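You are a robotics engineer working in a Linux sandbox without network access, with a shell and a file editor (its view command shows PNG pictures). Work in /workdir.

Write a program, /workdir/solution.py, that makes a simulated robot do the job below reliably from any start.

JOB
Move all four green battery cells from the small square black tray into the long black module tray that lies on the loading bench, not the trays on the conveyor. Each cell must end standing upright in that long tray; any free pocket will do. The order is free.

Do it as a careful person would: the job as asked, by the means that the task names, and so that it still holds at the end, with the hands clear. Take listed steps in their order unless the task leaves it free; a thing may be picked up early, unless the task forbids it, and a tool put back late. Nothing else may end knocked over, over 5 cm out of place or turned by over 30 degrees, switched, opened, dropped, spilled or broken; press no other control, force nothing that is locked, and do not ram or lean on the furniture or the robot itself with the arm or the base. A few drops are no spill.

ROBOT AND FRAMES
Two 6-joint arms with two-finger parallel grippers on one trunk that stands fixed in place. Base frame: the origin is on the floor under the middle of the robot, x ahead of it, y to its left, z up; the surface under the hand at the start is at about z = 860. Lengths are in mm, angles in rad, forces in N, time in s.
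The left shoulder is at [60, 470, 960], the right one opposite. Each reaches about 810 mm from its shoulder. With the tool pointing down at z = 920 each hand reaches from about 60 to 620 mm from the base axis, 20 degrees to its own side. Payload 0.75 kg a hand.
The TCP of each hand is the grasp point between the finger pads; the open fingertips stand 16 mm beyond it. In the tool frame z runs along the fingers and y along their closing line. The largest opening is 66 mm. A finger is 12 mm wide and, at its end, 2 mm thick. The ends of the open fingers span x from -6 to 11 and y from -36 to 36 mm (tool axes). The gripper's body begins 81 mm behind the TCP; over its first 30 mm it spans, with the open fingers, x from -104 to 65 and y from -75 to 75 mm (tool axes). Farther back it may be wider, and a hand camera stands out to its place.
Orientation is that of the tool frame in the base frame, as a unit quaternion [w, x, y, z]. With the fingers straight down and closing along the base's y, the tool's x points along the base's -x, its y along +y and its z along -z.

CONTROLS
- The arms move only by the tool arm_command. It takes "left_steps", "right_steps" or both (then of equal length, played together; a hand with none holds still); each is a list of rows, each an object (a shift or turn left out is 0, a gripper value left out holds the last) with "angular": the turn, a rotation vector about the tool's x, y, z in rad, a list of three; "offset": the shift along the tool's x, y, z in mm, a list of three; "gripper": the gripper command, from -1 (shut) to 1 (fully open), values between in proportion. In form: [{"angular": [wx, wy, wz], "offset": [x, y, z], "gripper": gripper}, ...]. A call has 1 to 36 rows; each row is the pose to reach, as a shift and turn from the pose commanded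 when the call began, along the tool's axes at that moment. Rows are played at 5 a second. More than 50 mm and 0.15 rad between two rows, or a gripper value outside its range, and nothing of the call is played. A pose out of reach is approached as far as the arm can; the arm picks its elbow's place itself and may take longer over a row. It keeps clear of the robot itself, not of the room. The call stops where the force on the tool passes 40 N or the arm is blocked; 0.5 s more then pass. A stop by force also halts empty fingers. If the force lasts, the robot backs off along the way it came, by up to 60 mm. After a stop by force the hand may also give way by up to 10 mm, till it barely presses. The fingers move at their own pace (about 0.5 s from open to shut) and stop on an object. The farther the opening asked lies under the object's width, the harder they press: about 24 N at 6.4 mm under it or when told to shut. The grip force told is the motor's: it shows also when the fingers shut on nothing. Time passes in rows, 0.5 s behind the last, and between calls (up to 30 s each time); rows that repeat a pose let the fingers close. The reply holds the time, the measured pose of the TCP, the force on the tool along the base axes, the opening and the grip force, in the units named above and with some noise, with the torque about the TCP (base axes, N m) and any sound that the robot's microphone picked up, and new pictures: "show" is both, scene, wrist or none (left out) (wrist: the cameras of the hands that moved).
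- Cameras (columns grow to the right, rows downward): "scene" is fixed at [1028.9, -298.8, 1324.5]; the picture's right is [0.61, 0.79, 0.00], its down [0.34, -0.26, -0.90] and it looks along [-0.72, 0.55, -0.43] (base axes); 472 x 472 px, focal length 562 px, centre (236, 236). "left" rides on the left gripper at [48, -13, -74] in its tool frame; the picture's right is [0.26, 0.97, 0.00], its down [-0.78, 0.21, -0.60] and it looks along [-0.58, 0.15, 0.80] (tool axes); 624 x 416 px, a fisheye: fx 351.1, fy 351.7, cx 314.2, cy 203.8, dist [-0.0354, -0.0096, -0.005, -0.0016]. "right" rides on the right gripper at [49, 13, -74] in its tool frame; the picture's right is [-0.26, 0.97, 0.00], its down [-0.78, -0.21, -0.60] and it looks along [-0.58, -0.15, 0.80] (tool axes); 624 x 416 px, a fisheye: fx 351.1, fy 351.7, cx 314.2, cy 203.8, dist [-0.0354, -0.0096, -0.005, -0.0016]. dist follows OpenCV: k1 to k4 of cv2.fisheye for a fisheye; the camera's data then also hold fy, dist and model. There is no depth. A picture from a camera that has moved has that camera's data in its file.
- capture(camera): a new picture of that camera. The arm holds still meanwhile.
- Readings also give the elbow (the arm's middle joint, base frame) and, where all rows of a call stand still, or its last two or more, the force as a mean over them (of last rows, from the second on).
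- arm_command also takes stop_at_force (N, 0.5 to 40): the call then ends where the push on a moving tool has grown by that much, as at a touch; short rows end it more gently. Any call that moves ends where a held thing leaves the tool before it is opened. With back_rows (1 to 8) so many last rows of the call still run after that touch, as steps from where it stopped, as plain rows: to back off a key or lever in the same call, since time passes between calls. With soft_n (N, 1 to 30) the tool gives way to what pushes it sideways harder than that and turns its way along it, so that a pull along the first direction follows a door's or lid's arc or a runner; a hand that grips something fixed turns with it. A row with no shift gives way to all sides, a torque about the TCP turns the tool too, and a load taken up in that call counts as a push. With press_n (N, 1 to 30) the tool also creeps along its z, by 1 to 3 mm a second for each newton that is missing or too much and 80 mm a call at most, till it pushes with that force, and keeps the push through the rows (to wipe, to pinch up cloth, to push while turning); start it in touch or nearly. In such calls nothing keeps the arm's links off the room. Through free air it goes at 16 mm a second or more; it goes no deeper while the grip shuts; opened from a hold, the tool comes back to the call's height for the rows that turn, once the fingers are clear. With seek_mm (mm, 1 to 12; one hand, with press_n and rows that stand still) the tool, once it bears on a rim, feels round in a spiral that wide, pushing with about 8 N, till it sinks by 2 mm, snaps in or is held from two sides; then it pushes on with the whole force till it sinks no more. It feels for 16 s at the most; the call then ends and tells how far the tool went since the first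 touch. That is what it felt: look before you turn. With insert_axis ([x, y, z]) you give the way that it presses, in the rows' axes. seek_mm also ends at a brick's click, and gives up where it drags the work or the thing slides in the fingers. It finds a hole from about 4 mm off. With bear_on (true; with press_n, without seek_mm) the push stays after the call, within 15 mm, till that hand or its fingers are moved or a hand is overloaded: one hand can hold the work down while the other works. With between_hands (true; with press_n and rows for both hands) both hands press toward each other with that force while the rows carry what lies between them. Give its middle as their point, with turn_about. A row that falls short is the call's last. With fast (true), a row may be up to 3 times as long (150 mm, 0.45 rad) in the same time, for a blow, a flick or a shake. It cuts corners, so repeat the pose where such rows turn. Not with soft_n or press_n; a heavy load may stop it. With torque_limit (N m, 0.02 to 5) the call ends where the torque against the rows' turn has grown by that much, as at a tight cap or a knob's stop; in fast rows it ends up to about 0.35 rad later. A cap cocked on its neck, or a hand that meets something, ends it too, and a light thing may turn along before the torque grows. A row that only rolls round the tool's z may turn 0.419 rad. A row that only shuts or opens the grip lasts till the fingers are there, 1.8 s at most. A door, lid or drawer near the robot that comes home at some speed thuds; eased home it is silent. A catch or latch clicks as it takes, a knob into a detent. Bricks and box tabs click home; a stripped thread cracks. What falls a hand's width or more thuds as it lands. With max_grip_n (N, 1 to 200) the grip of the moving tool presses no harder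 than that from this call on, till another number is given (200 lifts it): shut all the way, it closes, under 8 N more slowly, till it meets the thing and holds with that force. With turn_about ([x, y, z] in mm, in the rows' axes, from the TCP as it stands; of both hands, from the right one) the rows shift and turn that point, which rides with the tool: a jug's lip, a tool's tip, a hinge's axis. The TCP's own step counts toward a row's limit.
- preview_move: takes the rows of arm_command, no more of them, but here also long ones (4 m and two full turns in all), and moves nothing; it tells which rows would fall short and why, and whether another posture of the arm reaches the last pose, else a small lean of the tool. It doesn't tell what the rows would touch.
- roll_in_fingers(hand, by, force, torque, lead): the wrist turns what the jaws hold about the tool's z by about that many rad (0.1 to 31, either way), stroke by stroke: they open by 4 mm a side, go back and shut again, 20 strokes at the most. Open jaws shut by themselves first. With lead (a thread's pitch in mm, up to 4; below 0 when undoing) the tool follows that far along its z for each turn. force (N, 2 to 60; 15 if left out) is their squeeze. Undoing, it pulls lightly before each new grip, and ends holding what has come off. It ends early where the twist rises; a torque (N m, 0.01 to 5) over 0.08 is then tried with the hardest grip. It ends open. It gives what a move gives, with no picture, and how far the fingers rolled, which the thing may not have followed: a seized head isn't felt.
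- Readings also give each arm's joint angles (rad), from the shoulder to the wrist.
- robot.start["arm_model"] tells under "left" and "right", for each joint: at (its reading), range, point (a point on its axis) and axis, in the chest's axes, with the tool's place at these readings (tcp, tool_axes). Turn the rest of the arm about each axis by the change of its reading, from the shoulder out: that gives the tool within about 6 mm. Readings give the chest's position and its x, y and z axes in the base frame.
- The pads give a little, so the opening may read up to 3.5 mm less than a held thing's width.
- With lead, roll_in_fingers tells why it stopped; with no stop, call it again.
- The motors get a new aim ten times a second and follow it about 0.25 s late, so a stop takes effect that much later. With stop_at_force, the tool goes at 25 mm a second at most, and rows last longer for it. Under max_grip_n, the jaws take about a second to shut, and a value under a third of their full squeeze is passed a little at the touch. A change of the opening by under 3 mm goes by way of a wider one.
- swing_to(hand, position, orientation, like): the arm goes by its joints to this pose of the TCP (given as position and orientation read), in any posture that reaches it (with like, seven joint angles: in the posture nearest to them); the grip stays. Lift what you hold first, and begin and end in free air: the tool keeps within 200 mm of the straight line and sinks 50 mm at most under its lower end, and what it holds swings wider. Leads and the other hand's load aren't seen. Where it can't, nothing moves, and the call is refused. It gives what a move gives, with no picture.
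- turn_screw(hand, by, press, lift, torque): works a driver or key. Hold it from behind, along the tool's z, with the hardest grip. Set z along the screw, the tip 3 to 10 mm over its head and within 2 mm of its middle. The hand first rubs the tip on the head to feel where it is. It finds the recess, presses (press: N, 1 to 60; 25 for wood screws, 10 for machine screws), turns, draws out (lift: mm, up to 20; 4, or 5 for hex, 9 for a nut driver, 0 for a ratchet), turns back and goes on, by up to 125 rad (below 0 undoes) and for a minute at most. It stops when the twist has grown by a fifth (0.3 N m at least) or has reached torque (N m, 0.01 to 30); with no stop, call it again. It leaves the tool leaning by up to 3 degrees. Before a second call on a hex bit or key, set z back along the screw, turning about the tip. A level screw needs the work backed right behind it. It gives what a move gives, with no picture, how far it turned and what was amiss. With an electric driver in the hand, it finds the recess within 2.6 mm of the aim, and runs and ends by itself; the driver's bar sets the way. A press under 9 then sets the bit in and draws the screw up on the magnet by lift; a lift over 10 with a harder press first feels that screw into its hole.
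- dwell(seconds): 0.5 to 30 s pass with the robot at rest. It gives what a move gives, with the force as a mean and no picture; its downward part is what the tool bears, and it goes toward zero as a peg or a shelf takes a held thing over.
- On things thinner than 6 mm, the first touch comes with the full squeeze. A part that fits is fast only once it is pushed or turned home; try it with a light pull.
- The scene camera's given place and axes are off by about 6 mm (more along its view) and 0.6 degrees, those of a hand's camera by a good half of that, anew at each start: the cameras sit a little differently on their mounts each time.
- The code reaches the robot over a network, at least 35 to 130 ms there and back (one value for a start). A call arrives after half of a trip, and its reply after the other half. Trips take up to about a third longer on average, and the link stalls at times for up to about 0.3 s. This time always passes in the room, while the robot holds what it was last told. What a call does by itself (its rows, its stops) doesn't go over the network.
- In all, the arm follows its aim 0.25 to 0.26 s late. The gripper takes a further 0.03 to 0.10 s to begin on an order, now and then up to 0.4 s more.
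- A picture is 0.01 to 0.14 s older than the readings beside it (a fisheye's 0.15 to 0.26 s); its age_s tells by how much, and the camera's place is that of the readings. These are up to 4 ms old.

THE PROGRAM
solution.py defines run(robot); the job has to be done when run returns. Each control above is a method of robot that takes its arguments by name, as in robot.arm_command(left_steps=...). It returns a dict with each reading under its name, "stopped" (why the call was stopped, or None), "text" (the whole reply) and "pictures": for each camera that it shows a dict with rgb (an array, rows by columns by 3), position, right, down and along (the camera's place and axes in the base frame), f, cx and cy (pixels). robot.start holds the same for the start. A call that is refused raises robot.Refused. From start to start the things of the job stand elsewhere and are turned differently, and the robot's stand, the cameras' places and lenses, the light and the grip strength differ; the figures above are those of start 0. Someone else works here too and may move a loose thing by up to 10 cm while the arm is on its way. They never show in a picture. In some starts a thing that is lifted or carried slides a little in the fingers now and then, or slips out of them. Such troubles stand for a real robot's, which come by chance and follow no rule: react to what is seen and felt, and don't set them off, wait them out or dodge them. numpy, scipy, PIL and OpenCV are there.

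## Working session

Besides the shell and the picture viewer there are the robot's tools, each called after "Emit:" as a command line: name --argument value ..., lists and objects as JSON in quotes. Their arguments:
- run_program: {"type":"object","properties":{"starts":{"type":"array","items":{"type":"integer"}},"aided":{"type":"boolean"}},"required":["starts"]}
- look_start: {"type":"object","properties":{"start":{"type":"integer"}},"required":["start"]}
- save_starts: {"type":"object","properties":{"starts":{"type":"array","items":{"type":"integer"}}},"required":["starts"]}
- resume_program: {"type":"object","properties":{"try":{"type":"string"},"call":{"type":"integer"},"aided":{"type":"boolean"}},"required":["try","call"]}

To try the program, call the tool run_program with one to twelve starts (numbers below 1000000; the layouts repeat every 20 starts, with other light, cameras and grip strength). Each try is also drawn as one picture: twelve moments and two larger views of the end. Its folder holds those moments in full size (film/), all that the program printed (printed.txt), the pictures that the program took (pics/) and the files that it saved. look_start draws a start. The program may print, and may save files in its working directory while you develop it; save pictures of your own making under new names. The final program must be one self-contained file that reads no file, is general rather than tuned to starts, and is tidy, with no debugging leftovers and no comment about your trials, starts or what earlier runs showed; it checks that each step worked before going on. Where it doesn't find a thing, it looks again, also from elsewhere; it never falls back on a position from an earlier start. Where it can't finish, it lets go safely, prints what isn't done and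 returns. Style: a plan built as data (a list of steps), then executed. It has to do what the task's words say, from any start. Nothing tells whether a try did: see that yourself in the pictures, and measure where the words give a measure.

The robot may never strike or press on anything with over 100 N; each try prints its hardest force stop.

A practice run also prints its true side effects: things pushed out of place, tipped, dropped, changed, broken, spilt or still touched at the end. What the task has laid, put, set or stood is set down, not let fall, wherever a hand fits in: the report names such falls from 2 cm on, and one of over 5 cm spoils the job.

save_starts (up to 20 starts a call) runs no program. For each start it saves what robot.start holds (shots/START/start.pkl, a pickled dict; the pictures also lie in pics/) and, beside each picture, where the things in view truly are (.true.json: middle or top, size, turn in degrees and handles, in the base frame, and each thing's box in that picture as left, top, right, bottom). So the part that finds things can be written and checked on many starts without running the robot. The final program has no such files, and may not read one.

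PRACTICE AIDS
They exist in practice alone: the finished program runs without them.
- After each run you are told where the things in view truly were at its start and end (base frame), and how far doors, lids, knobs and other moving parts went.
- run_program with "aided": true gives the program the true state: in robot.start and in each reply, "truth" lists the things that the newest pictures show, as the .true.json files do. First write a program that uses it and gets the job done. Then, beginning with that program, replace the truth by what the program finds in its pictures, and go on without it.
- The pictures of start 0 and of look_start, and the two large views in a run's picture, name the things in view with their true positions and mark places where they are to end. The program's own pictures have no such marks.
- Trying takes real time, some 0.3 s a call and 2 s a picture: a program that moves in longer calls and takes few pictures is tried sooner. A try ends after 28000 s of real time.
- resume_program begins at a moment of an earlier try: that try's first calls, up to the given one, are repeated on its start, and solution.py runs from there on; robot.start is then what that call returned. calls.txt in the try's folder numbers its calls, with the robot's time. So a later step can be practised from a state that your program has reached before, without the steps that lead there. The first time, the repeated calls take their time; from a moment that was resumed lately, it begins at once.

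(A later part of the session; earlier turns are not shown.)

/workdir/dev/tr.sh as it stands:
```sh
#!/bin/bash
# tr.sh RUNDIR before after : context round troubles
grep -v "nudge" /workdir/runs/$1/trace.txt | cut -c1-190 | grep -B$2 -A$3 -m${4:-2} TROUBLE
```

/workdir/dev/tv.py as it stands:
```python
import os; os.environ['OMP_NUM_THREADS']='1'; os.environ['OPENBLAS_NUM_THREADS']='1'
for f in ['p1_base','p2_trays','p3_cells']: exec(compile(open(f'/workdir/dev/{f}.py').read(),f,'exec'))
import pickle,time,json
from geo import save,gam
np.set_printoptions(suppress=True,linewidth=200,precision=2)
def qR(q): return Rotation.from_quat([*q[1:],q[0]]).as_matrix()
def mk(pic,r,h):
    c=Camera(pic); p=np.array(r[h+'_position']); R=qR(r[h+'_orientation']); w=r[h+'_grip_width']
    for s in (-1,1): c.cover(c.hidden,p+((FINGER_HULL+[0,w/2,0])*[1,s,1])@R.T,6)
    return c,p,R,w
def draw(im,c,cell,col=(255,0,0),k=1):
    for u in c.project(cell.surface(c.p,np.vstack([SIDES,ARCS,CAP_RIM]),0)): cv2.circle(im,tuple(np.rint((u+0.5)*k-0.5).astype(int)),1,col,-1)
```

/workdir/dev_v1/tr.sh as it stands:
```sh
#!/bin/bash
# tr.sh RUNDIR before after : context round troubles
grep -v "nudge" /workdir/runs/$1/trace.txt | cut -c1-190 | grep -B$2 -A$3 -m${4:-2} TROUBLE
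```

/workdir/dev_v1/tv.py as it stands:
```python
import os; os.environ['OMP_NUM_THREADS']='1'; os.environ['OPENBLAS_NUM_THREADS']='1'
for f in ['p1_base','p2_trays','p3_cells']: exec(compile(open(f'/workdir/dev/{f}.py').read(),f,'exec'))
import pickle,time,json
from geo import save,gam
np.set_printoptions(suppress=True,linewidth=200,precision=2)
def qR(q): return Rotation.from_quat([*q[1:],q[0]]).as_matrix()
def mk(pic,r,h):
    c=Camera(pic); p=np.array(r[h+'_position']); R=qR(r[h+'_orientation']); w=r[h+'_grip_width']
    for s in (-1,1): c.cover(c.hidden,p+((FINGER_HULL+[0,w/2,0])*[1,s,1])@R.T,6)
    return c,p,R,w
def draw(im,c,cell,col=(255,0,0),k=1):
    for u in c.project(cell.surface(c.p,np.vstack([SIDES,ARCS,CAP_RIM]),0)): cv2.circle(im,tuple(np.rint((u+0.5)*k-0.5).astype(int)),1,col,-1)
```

```bash
cd /workdir/dev; for s in 11 25 24; do echo == $s; ./tr.sh 009_start$s 16 0 1 | cut -c1-175; done
```

```text
== 11
LIFT
  move #25 r t 48.4 [355.9 -48.6 932.2] err [-1.5 -2.4 -8.5] rot [-0.9  0.7  0. ] lean 0 F [-0.4, -0.1, -8.4]
  move #26 r t 50.2 [ 354.4  -51.  1000. ] err [ 0.7 -0.2  3.6] rot [ 0.1 -0.2 -0.5] lean 1 F [-12.0, -17.5, -8.4]
  look #27 r 108 {'long': [514.0, 10.0], 'square': [308.0, 10.0]} rise -5.5 [3.1 1.  0.1] held [-1.3  0.1  4.5] [0.7 0.2] 0.80
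CARRY
  move #28 r t 53.5 [ 426.7 -196.6 1010. ] err [ 2.3  2.1 -1.3] rot [0.8 0.3 0.2] lean 0 F [16.7, 13.0, 3.2]
  look #29 r 41 {'long': [516.0, 10.0], 'square': [311.0, 12.0]} rise -3.6 [3.2 1.1 0.1] held [-1.2  0.3  4.6] [0.8 0.3] 0.77
    cells [368.4  74.5 898.5] 1.00/0.81;
  move #30 r t 55.5 [ 448.9 -198.6 1000. ] err [-2.6 -0.8  2.7] rot [ 0.1 -0.2  0.1] lean 1 F [-15.9, -11.0, -6.4]
  move #31 r t 57.0 [ 448.9 -198.6  956.1] err [2.2 0.9 1.6] rot [ 0.4 -0.4 -0.2] lean 1 F [2.5, 2.0, 4.9]
INSERT
  look #32 r 19 {'long': [517.0, 11.0]} rise -3.1 [3.2 1.1 0.1] held [-1.2  0.3  4.7] [0.7 0.2] 0.82
    foot [ 1.7 -1.2 36.1]
    cells
  move #33 r t 59.7 [ 449.2 -197.5  934.2] err [ 0.1 -1.   0.3] rot [-0.5  0.1  0.3] lean 1 F [3.5, 0.9, 5.5]
  look #34 r 14 {} rise -3.1 [3.2 1.1 0.1] held [-1.   0.3  4.3] [0.6 0.1] 0.80
!! TROUBLE the pocket is no longer where it was
== 25
  move #71 l t 109.1 [ 240.7  204.4 1000. ] err [0.  0.8 0.5] rot [0. 0. 0.] lean 0 F [0.7, -2.2, -9.4]
  look #72 l 58 {'long': [513.0, 152.0]} rise -5.5 [-0.5  0.4 -0. ] held [-0.4 -0.1  4.3] [ 0.1 -0.3] 0.81
CARRY
  move #73 l t 113.4 [ 470.2  347.2 1010. ] err [-1.  -0.9 -2.8] rot [-0.2  0.9 -0.1] lean 0 F [-15.5, 3.4, -6.6]
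  look #74 l 48 {'long': [513.0, 149.0]} rise -4.4 [-0.7  0.6 -0. ] held [-1.2  0.1  3.8] [ 0.3 -0.2] 0.78
    cells [454.2 309.  898.5] 1.00/0.77;
  move #75 l t 115.4 [ 459.3  367.8 1010. ] err [ 1.9 -1.2 -0.9] rot [-0.3 -0.2  0.4] lean 0 F [15.8, -5.1, 3.5]
  look #76 l 43 {'long': [513.0, 149.0]} rise -4.0 [-0.7  0.5 -0. ] held [-1.   0.3  4.3] [ 0.3 -0.2] 0.76
    cells [454.6 308.9 898.5] 1.00/0.83;
  move #77 l t 117.5 [ 459.6  367.9 1010. ] err [-1.1  0.3  0.2] rot [-0.1  0.1  0.1] lean 0 F [5.5, -1.9, -5.2]
  look #78 l 38 {'long': [514.0, 149.0]} rise -3.9 [-0.7  0.5 -0. ] held [-1.4  0.2  4.4] [ 0.2 -0.2] 0.80
    cells [454.8 308.9 898.5] 1.00/0.79;
  move #79 l t 119.7 [ 460.   367.9 1010. ] err [-1.1  1.3  1. ] rot [ 0.2 -0.1 -0.1] lean 0 F [-14.0, 4.3, -4.4]
  look #80 l 38 {'long': [513.0, 149.0]} rise -4.1 [-0.7  0.5 -0. ] held [-1.3  0.4  4.1] [ 0.2 -0.1] 0.76
    cells [454.5 309.  898.5] 1.00/0.86;
STAND
!! TROUBLE stand
== 24
  move #75 r t 112.0 [ 418.  -390.4 1010. ] err [-2.2  1.3 -3.8] rot [0.9 0.8 0.1] lean 0 F [-14.8, -2.7, -5.8]
  look #76 r 27 {'long': [521.0, -190.0]} rise 0.5 [ 0.3 -1.5  0. ] held [-1.5  0.  15.5] [0.4 0.2] 0.73
    cells [ 450.4 -298.6  898.5] 1.00/0.72;
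  move #77 r t 114.0 [ 422.6 -381.6 1010.5] err [ 0.1 -0.2 -0.3] rot [-0.1  0.3 -0.1] lean 0 F [-14.6, -3.1, -5.2]
  move #78 r t 114.7 [ 422.6 -381.6 1010. ] err [ 1.   0.7 -0.1] rot [-0.2 -0.1 -0.1] lean 0 F [17.7, 4.6, 3.0]
  look #79 r 37 {'long': [523.0, -140.0]} rise 0.6 [ 0.3 -1.5  0. ] held [-1.2 -0.1 15.4] [0.3 0.3] 0.73
    cells [ 450.  -298.5  898.5] 1.00/0.74;
  move #80 r t 116.9 [ 454.3 -358.9 1010.4] err [-3.3  0.3  0.1] rot [-0.1  0.1  0.3] lean 0 F [-15.0, -5.6, -7.3]
  move #81 r t 117.7 [ 454.3 -358.9 1010. ] err [ 0.5 -0.4  0.5] rot [-0. -0.  0.] lean 0 F [-16.6, -4.7, -6.0]
  look #82 r 38 {'long': [522.0, -139.0]} rise 1.0 [ 0.3 -1.3  0. ] held [-1.5  0.3 15.9] [0.2 0.3] 0.71
    cells [ 449.5 -297.6  898.5] 1.00/0.77;
  move #83 r t 119.6 [ 453.5 -358.1 1010.9] err [ 1.2  0.9 -0. ] rot [-0.1  0.1 -0.1] lean 0 F [11.7, 3.1, 0.7]
  move #84 r t 120.4 [ 453.5 -358.1 1010. ] err [ 0.3  0.8 -1.1] rot [-0.   0.  -0.1] lean 0 F [19.4, 6.5, 3.4]
  look #85 r 39 {'long': [522.0, -139.0]} rise 1.0 [ 0.3 -1.4  0. ] held [-1.1  0.1 15.6] [0.2 0.3] 0.70
    cells [ 449.  -297.9  898.5] 1.00/0.69;
STAND
!! TROUBLE stand
```

```bash
cd /workdir/dev; export OMP_NUM_THREADS=1 OPENBLAS_NUM_THREADS=1; python3 rv.py 009_start11 29 34; cp ../pics/rv.png ../pics/rv1.png; python3 rv.py 009_start25 74 78; python3 -c "
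import cv2,numpy as np
cv2.imwrite('/workdir/pics/rv.png',np.vstack([cv2.imread('/workdir/pics/rv1.png'),cv2.imread('/workdir/pics/rv.png')]))"
```

```text
(no output)
```

View /workdir/pics/rv.png

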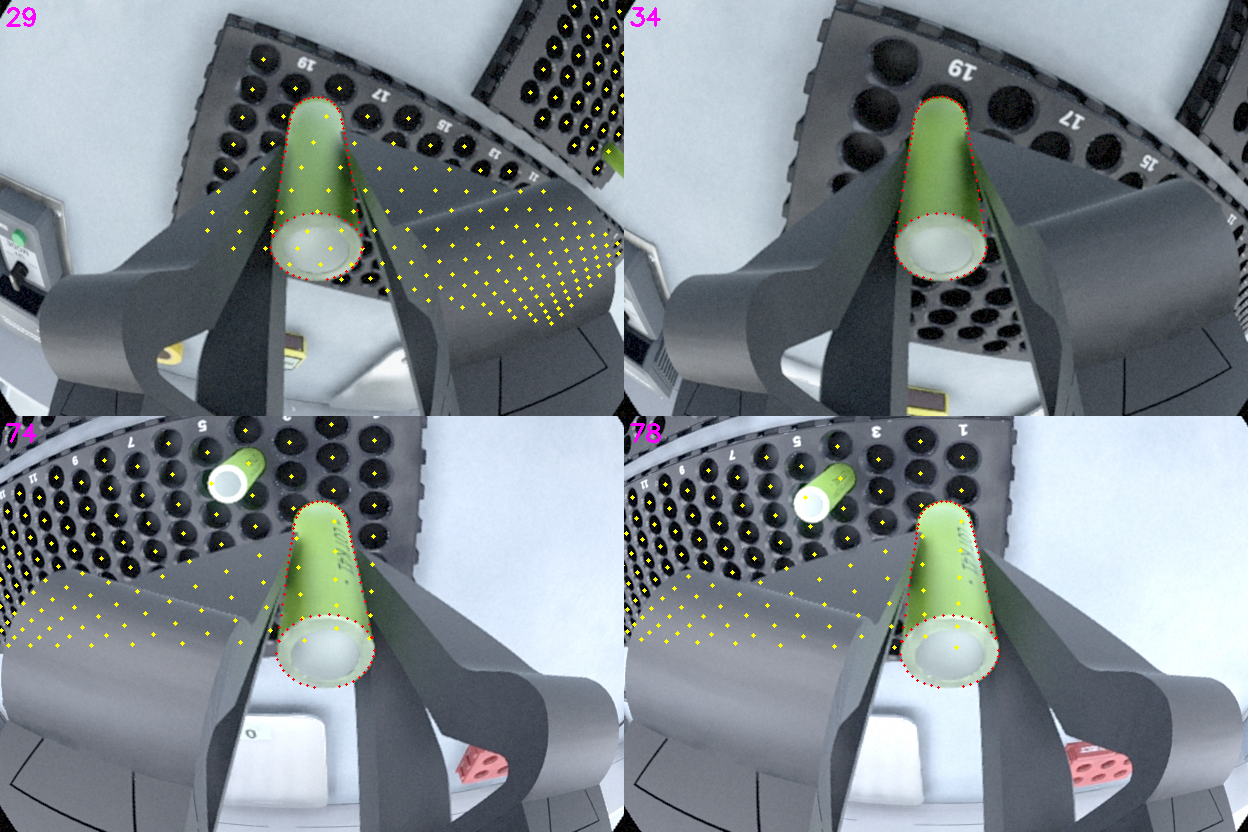

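```bash
cd /workdir/dev; export OMP_NUM_THREADS=1 OPENBLAS_NUM_THREADS=1; cat > st.py <<'E'
# insertion statistics: attempts per insertion with lean and reach
import re,glob,sys,numpy as np
for d in sorted(glob.glob('/workdir/runs/%s*'%sys.argv[1])):
    out=[];state=None;last=''
    for line in open(d+'/trace.txt'):
        if line.startswith('INSERT'): state=[0,None,None,[]]
        elif state is not None:
            if 'move #' in line:
                m=re.search(r'#\d+ (\w) t \S+ \[(.*?)\].*lean (\d+)',line); p=np.array(m[2].split(),float)
                state[1]=int(m[3]); state[2]=np.hypot(p[0]-60,p[1]-(470 if m[1]=='l' else -470))
            if 'look #' in line and 'nudge' in last: state[0]+=1
            if line.startswith('RELEASE') or 'TROUBLE' in line:
                if state[0] or 'REL' in line: out.append('%d@%s/%.0f%s'%(state[0],state[1],state[2],'' if 'REL' in line else '!'))
                state=None
        last=line
    print(d.split('/')[-1],*out)
E
python3 st.py 009; ./tr.sh 009_start22 14 0 1 | cut -c1-200; grep -B1 -m1 "557\.[0-9] 30[23]" ../runs/009_start20/trace.txt | cut -c1-250; grep -B1 -m1 "cells.*7[34][0-9]\.[0-9] " ../runs/009_start22/trace.txt | cut -c1-250
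```

```text
009_start10 1@1/434 2@6/459 1@1/521 1@1/478
009_start11 1@1/481!
009_start16 1@0/541 1@14/582 1@15/616 1@22/617
009_start18 1@1/505 1@1/516 1@0/537! 1@0/541! 1@0/540! 1@0/540! 1@0/539!
009_start19 1@0/468 2@6/495 1@7/544 1@7/564
009_start20 2@1/477 1@0/516 1@0/505 1@1/557
009_start21 1@0/474 1@1/524 1@1/526 1@7/573
009_start22 1@1/416 1@0/431 1@1/445 1@1/489
009_start23 1@0/425 2@3/485
009_start24 2@4/426
009_start25 2@2/432
009_start9 1@1/523
  move #152 l t 225.6 [441.  163.3 944.6] err [0.  0.  0.1] rot [ 0.   0.1 -0.3] lean 1 F [4.5, -4.7, 6.4]
  look #153 l 47 {'long': [514.0, 204.0]} rise 4.5 [-2.2 -2.  -0.1] held [ 1.2 -0.   7.7] [0.9 0.1] 0.81
    foot [-0.5  0.2 12.7]
  look #167 l 34 {'long': [514.0, 204.0]} rise 4.3 [-2.2 -1.9 -0.1] held [ 1.5 -0.3  6.9] [-2.5 -0.2] 0.70
    foot [ -1.3  -0.2 -13.1]
RELEASE
  move #169 l t 250.0 [ 441.1  163.  1000. ] err [ -1.7   1.4 -10. ] rot [ 0.6  1.  -0.1] lean 0 F [-1.6, -0.6, -8.6]
  move #170 l t 251.1 [ 409.2  187.6 1010. ] err [ 2.  -1.   4.3] rot [-0.2 -0.3  0.3] lean 0 F [18.3, -14.6, 5.5]
  look #171 l 103 {'long': [514.0, 204.0]} rise 4.7 [-2.3 -1.9 -0.1]
    cells [444.5 288.6 898.5] 1.00/0.82; [453.6 362.9 898.5] 1.00/0.87; [437.  165.5 898.5] 1.00/0.77; [494.5 414.  898.5] 1.00/0.47;
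FIND [740.   26.8 869.7]
  move #173 l t 257.5 [ 589.3  125.  1020. ] err [-3.7  0.2  0.8] rot [-0.1  0.6  0.1] lean 40 F [-20.7, 12.2, -5.6]
  look #174 l 1 {} rise 4.7 [-2.3 -1.9 -0.1]
    cells
!! TROUBLE no cell to be moved is near [740.  27. 870.]
```

```bash
cd /workdir/dev; export OMP_NUM_THREADS=1 OPENBLAS_NUM_THREADS=1; sed -n 1,12p ../runs/009_start22/trace.txt | cut -c1-250; grep -n -A12 "^SURVEY" ../runs/009_start20/trace.txt | grep -A1 "look" | cut -c1-250
```

```text
  look #0 l 93 {'long': [516.0, 202.0], 'square': [332.0, 200.0]} rise 5.6 [-1.3 -2.7 -0. ]
  look #0 r 78 {'long': [518.0, 190.0], 'square': [334.0, 191.0]} rise 1.4 [-0.3 -2.4  0. ]
PLAN
SURVEY
  move #2 r t 5.9 [ 299.8 -469.9 1060. ] err [-2.4 -1.4 -2.7] rot [1.  0.4 0.1] lean 0 F [2.4, -0.1, -7.7]
  move #3 l t 8.7 [ 279.9  225.5 1060. ] err [-1.6  2.1 -3.6] rot [0.5 0.2 0.5] lean 0 F [-9.9, 11.7, -5.5]
  look #4 l 143 {'long': [514.0, 206.0], 'square': [309.0, 203.0]} rise 4.3 [-2.4 -1.8 -0.1]
    cells [356.4 142.4 898.5] 1.00/0.83; [364.6 265.2 898.5] 1.00/0.81; [233.1 140.3 898.5] 1.00/0.86;
  move #5 l t 11.3 [ 269.6  245.3 1060. ] err [ 2.5 -1.5  2.2] rot [ 0.1 -0.3  0. ] lean 0 F [10.1, -10.9, 6.3]
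  look #6 l 133 {'long': [514.0, 206.0], 'square': [309.0, 203.0]} rise 4.4 [-2.4 -1.8 -0.1]
    cells [356.4 142.2 898.5] 1.00/0.85; [364.6 265.  898.5] 1.00/0.82; [233.  140.  898.5] 1.00/0.86;
  move #7 l t 14.2 [ 280.6  336.4 1060. ] err [-2.  -2.1 -0.1] rot [-0.5  0.1 -0.2] lean 0 F [12.5, -8.0, 4.0]
7-  look #4 l 146 {'long': [543.0, 107.0], 'square': [338.0, 106.0]} rise -5.6 [-4.1  2.  -0.2]
8-    cells [394.2 167.4 898.5] 1.00/0.83; [384.3  44.6 898.5] 1.00/0.85;
--
10-  look #6 l 151 {'long': [543.0, 108.0], 'square': [338.0, 106.0]} rise -5.7 [-4.   2.2 -0.2]
11-    cells [394.5 168.1 898.5] 1.00/0.81; [384.9  45.1 898.5] 1.00/0.85; [270.9 167.6 898.5] 1.00/0.67;
--
13-  look #8 l 128 {'long': [542.0, 108.0], 'square': [336.0, 106.0]} rise -5.5 [-4.   2.1 -0.2]
14-    cells [393.1 168.1 898.5] 1.00/0.83; [383.5  45.  898.5] 1.00/0.74; [259.6  44.3 898.5] 1.00/0.78; [268.7 167.1 898.5] 1.00/0.79;
--
161-  look #115 l 131 {'long': [542.0, 107.0], 'square': [335.0, 108.0]} rise -5.1 [-4.   2.  -0.2]
162-    cells [382.8  47.1 898.5] 1.00/0.85; [485.4 267.5 898.5] 1.00/0.77; [259.3  45.3 898.5] 1.00/0.82; [556.7 302.7 890.9] -0.02/0.47;
--
166-  look #118 l 69 {'long': [549.0, 110.0]} rise -4.3 [-4.4  2.2 -0.2]
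167-    cells [542.4 295.  898.5] 1.00/0.76; [490.8 270.3 898.5] 1.00/0.59;
--
172-  look #122 l 140 {'long': [543.0, 108.0], 'square': [335.0, 108.0]} rise -5.2 [-4.   2.1 -0.2]
173-    cells [382.8  47.3 898.5] 1.00/0.83; [485.2 267.7 898.5] 1.00/0.83; [259.3  45.1 898.5] 1.00/0.84;
--
175-  look #124 l 85 {'long': [547.0, 109.0], 'square': [341.0, 110.0]} rise -4.9 [-4.3  2.2 -0.2]
176-    cells [541.6 293.9 898.5] 1.00/0.85; [490.  269.2 898.5] 1.00/0.77; [387.7  48.7 898.5] 1.00/0.84;
--
180-  look #127 l 117 {'long': [544.0, 108.0], 'square': [337.0, 109.0]} rise -5.3 [-3.9  2.1 -0.2]
181-    cells [384.   48.1 898.5] 1.00/0.78; [487.3 268.9 898.5] 1.00/0.75; [261.1  45.3 898.5] 1.00/0.74; [539.2 294.7 898.5] 1.00/0.50;
--
290-  look #210 l 83 {'long': [547.0, 109.0], 'square': [339.0, 113.0]} rise -5.1 [-4.2  2.2 -0.2]
291-    cells [541.2 293.6 898.5] 1.00/0.80; [479.1 195.4 898.5] 1.00/0.74; [489.6 268.7 898.5] 1.00/0.76;
--
293-  look #212 l 94 {'long': [546.0, 109.0]} rise -4.7 [-4.2  2.1 -0.2]
294-    cells [541.8 293.8 898.5] 1.00/0.79; [541.2 195.9 898.5] 1.00/0.73; [479.  196.  898.5] 1.00/0.74; [489.9 269.1 898.5] 1.00/0.77;
```

```bash
cd /workdir/dev; export OMP_NUM_THREADS=1 OPENBLAS_NUM_THREADS=1; sed -n 12,50p ../runs/009_start22/trace.txt | cut -c1-250 | grep -B1 "cells" | head -40
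```

```text
  look #8 l 113 {'long': [516.0, 203.0], 'square': [311.0, 200.0]} rise 4.8 [-2.6 -1.9 -0.1]
    cells [366.6 262.4 898.5] 1.00/0.74; [234.6 136.7 898.5] 1.00/0.90; [242.7 260.4 898.5] 1.00/0.83; [740.   26.8 869.7] -0.11/0.47;
--
  look #13 l 116 {'long': [516.0, 204.0], 'square': [311.0, 200.0]} rise 4.4 [-2.5 -1.8 -0.1]
    cells [366.  262.9 898.5] 1.00/0.71; [234.9 136.4 898.5] 1.00/0.87;
--
  look #16 l 93 {'long': [516.0, 205.0], 'square': [311.0, 199.0]} rise 4.2 [-2.4 -1.9 -0.1]
    cells [365.8 262.1 898.5] 1.00/0.76;
--
  look #18 l 62 {'long': [517.0, 205.0], 'square': [312.0, 199.0]} rise 4.3 [-2.4 -1.8 -0.1]
    cells [366.7 261.7 898.5] 1.00/0.79;
--
  look #20 l 47 {'long': [517.0, 206.0], 'square': [312.0, 199.0]} rise 4.3 [-2.4 -1.8 -0.1]
    cells [365.9 262.4 898.6] 1.00/0.86;
--
  look #26 l 45 {'long': [520.0, 200.0]} rise 4.9 [-2.7 -1.9 -0.1] held [-0.1  0.1  3.4] [ 0.2 -1. ] 0.81
    cells [356.6 119.1 889.6] -0.37/0.56;
--
    foot [ 5.2 -1.2 37.2]
    cells
```

```bash
cd /workdir/dev; export OMP_NUM_THREADS=1 OPENBLAS_NUM_THREADS=1; python3 rv.py 009_start22 8 26; cp ../pics/rv.png ../pics/rv1.png; python3 rv.py 009_start20 115 4; python3 -c "
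import cv2,numpy as np
cv2.imwrite('/workdir/pics/rv.png',np.vstack([cv2.imread('/workdir/pics/rv1.png'),cv2.imread('/workdir/pics/rv.png')]))"
```

```text
(no output)
```

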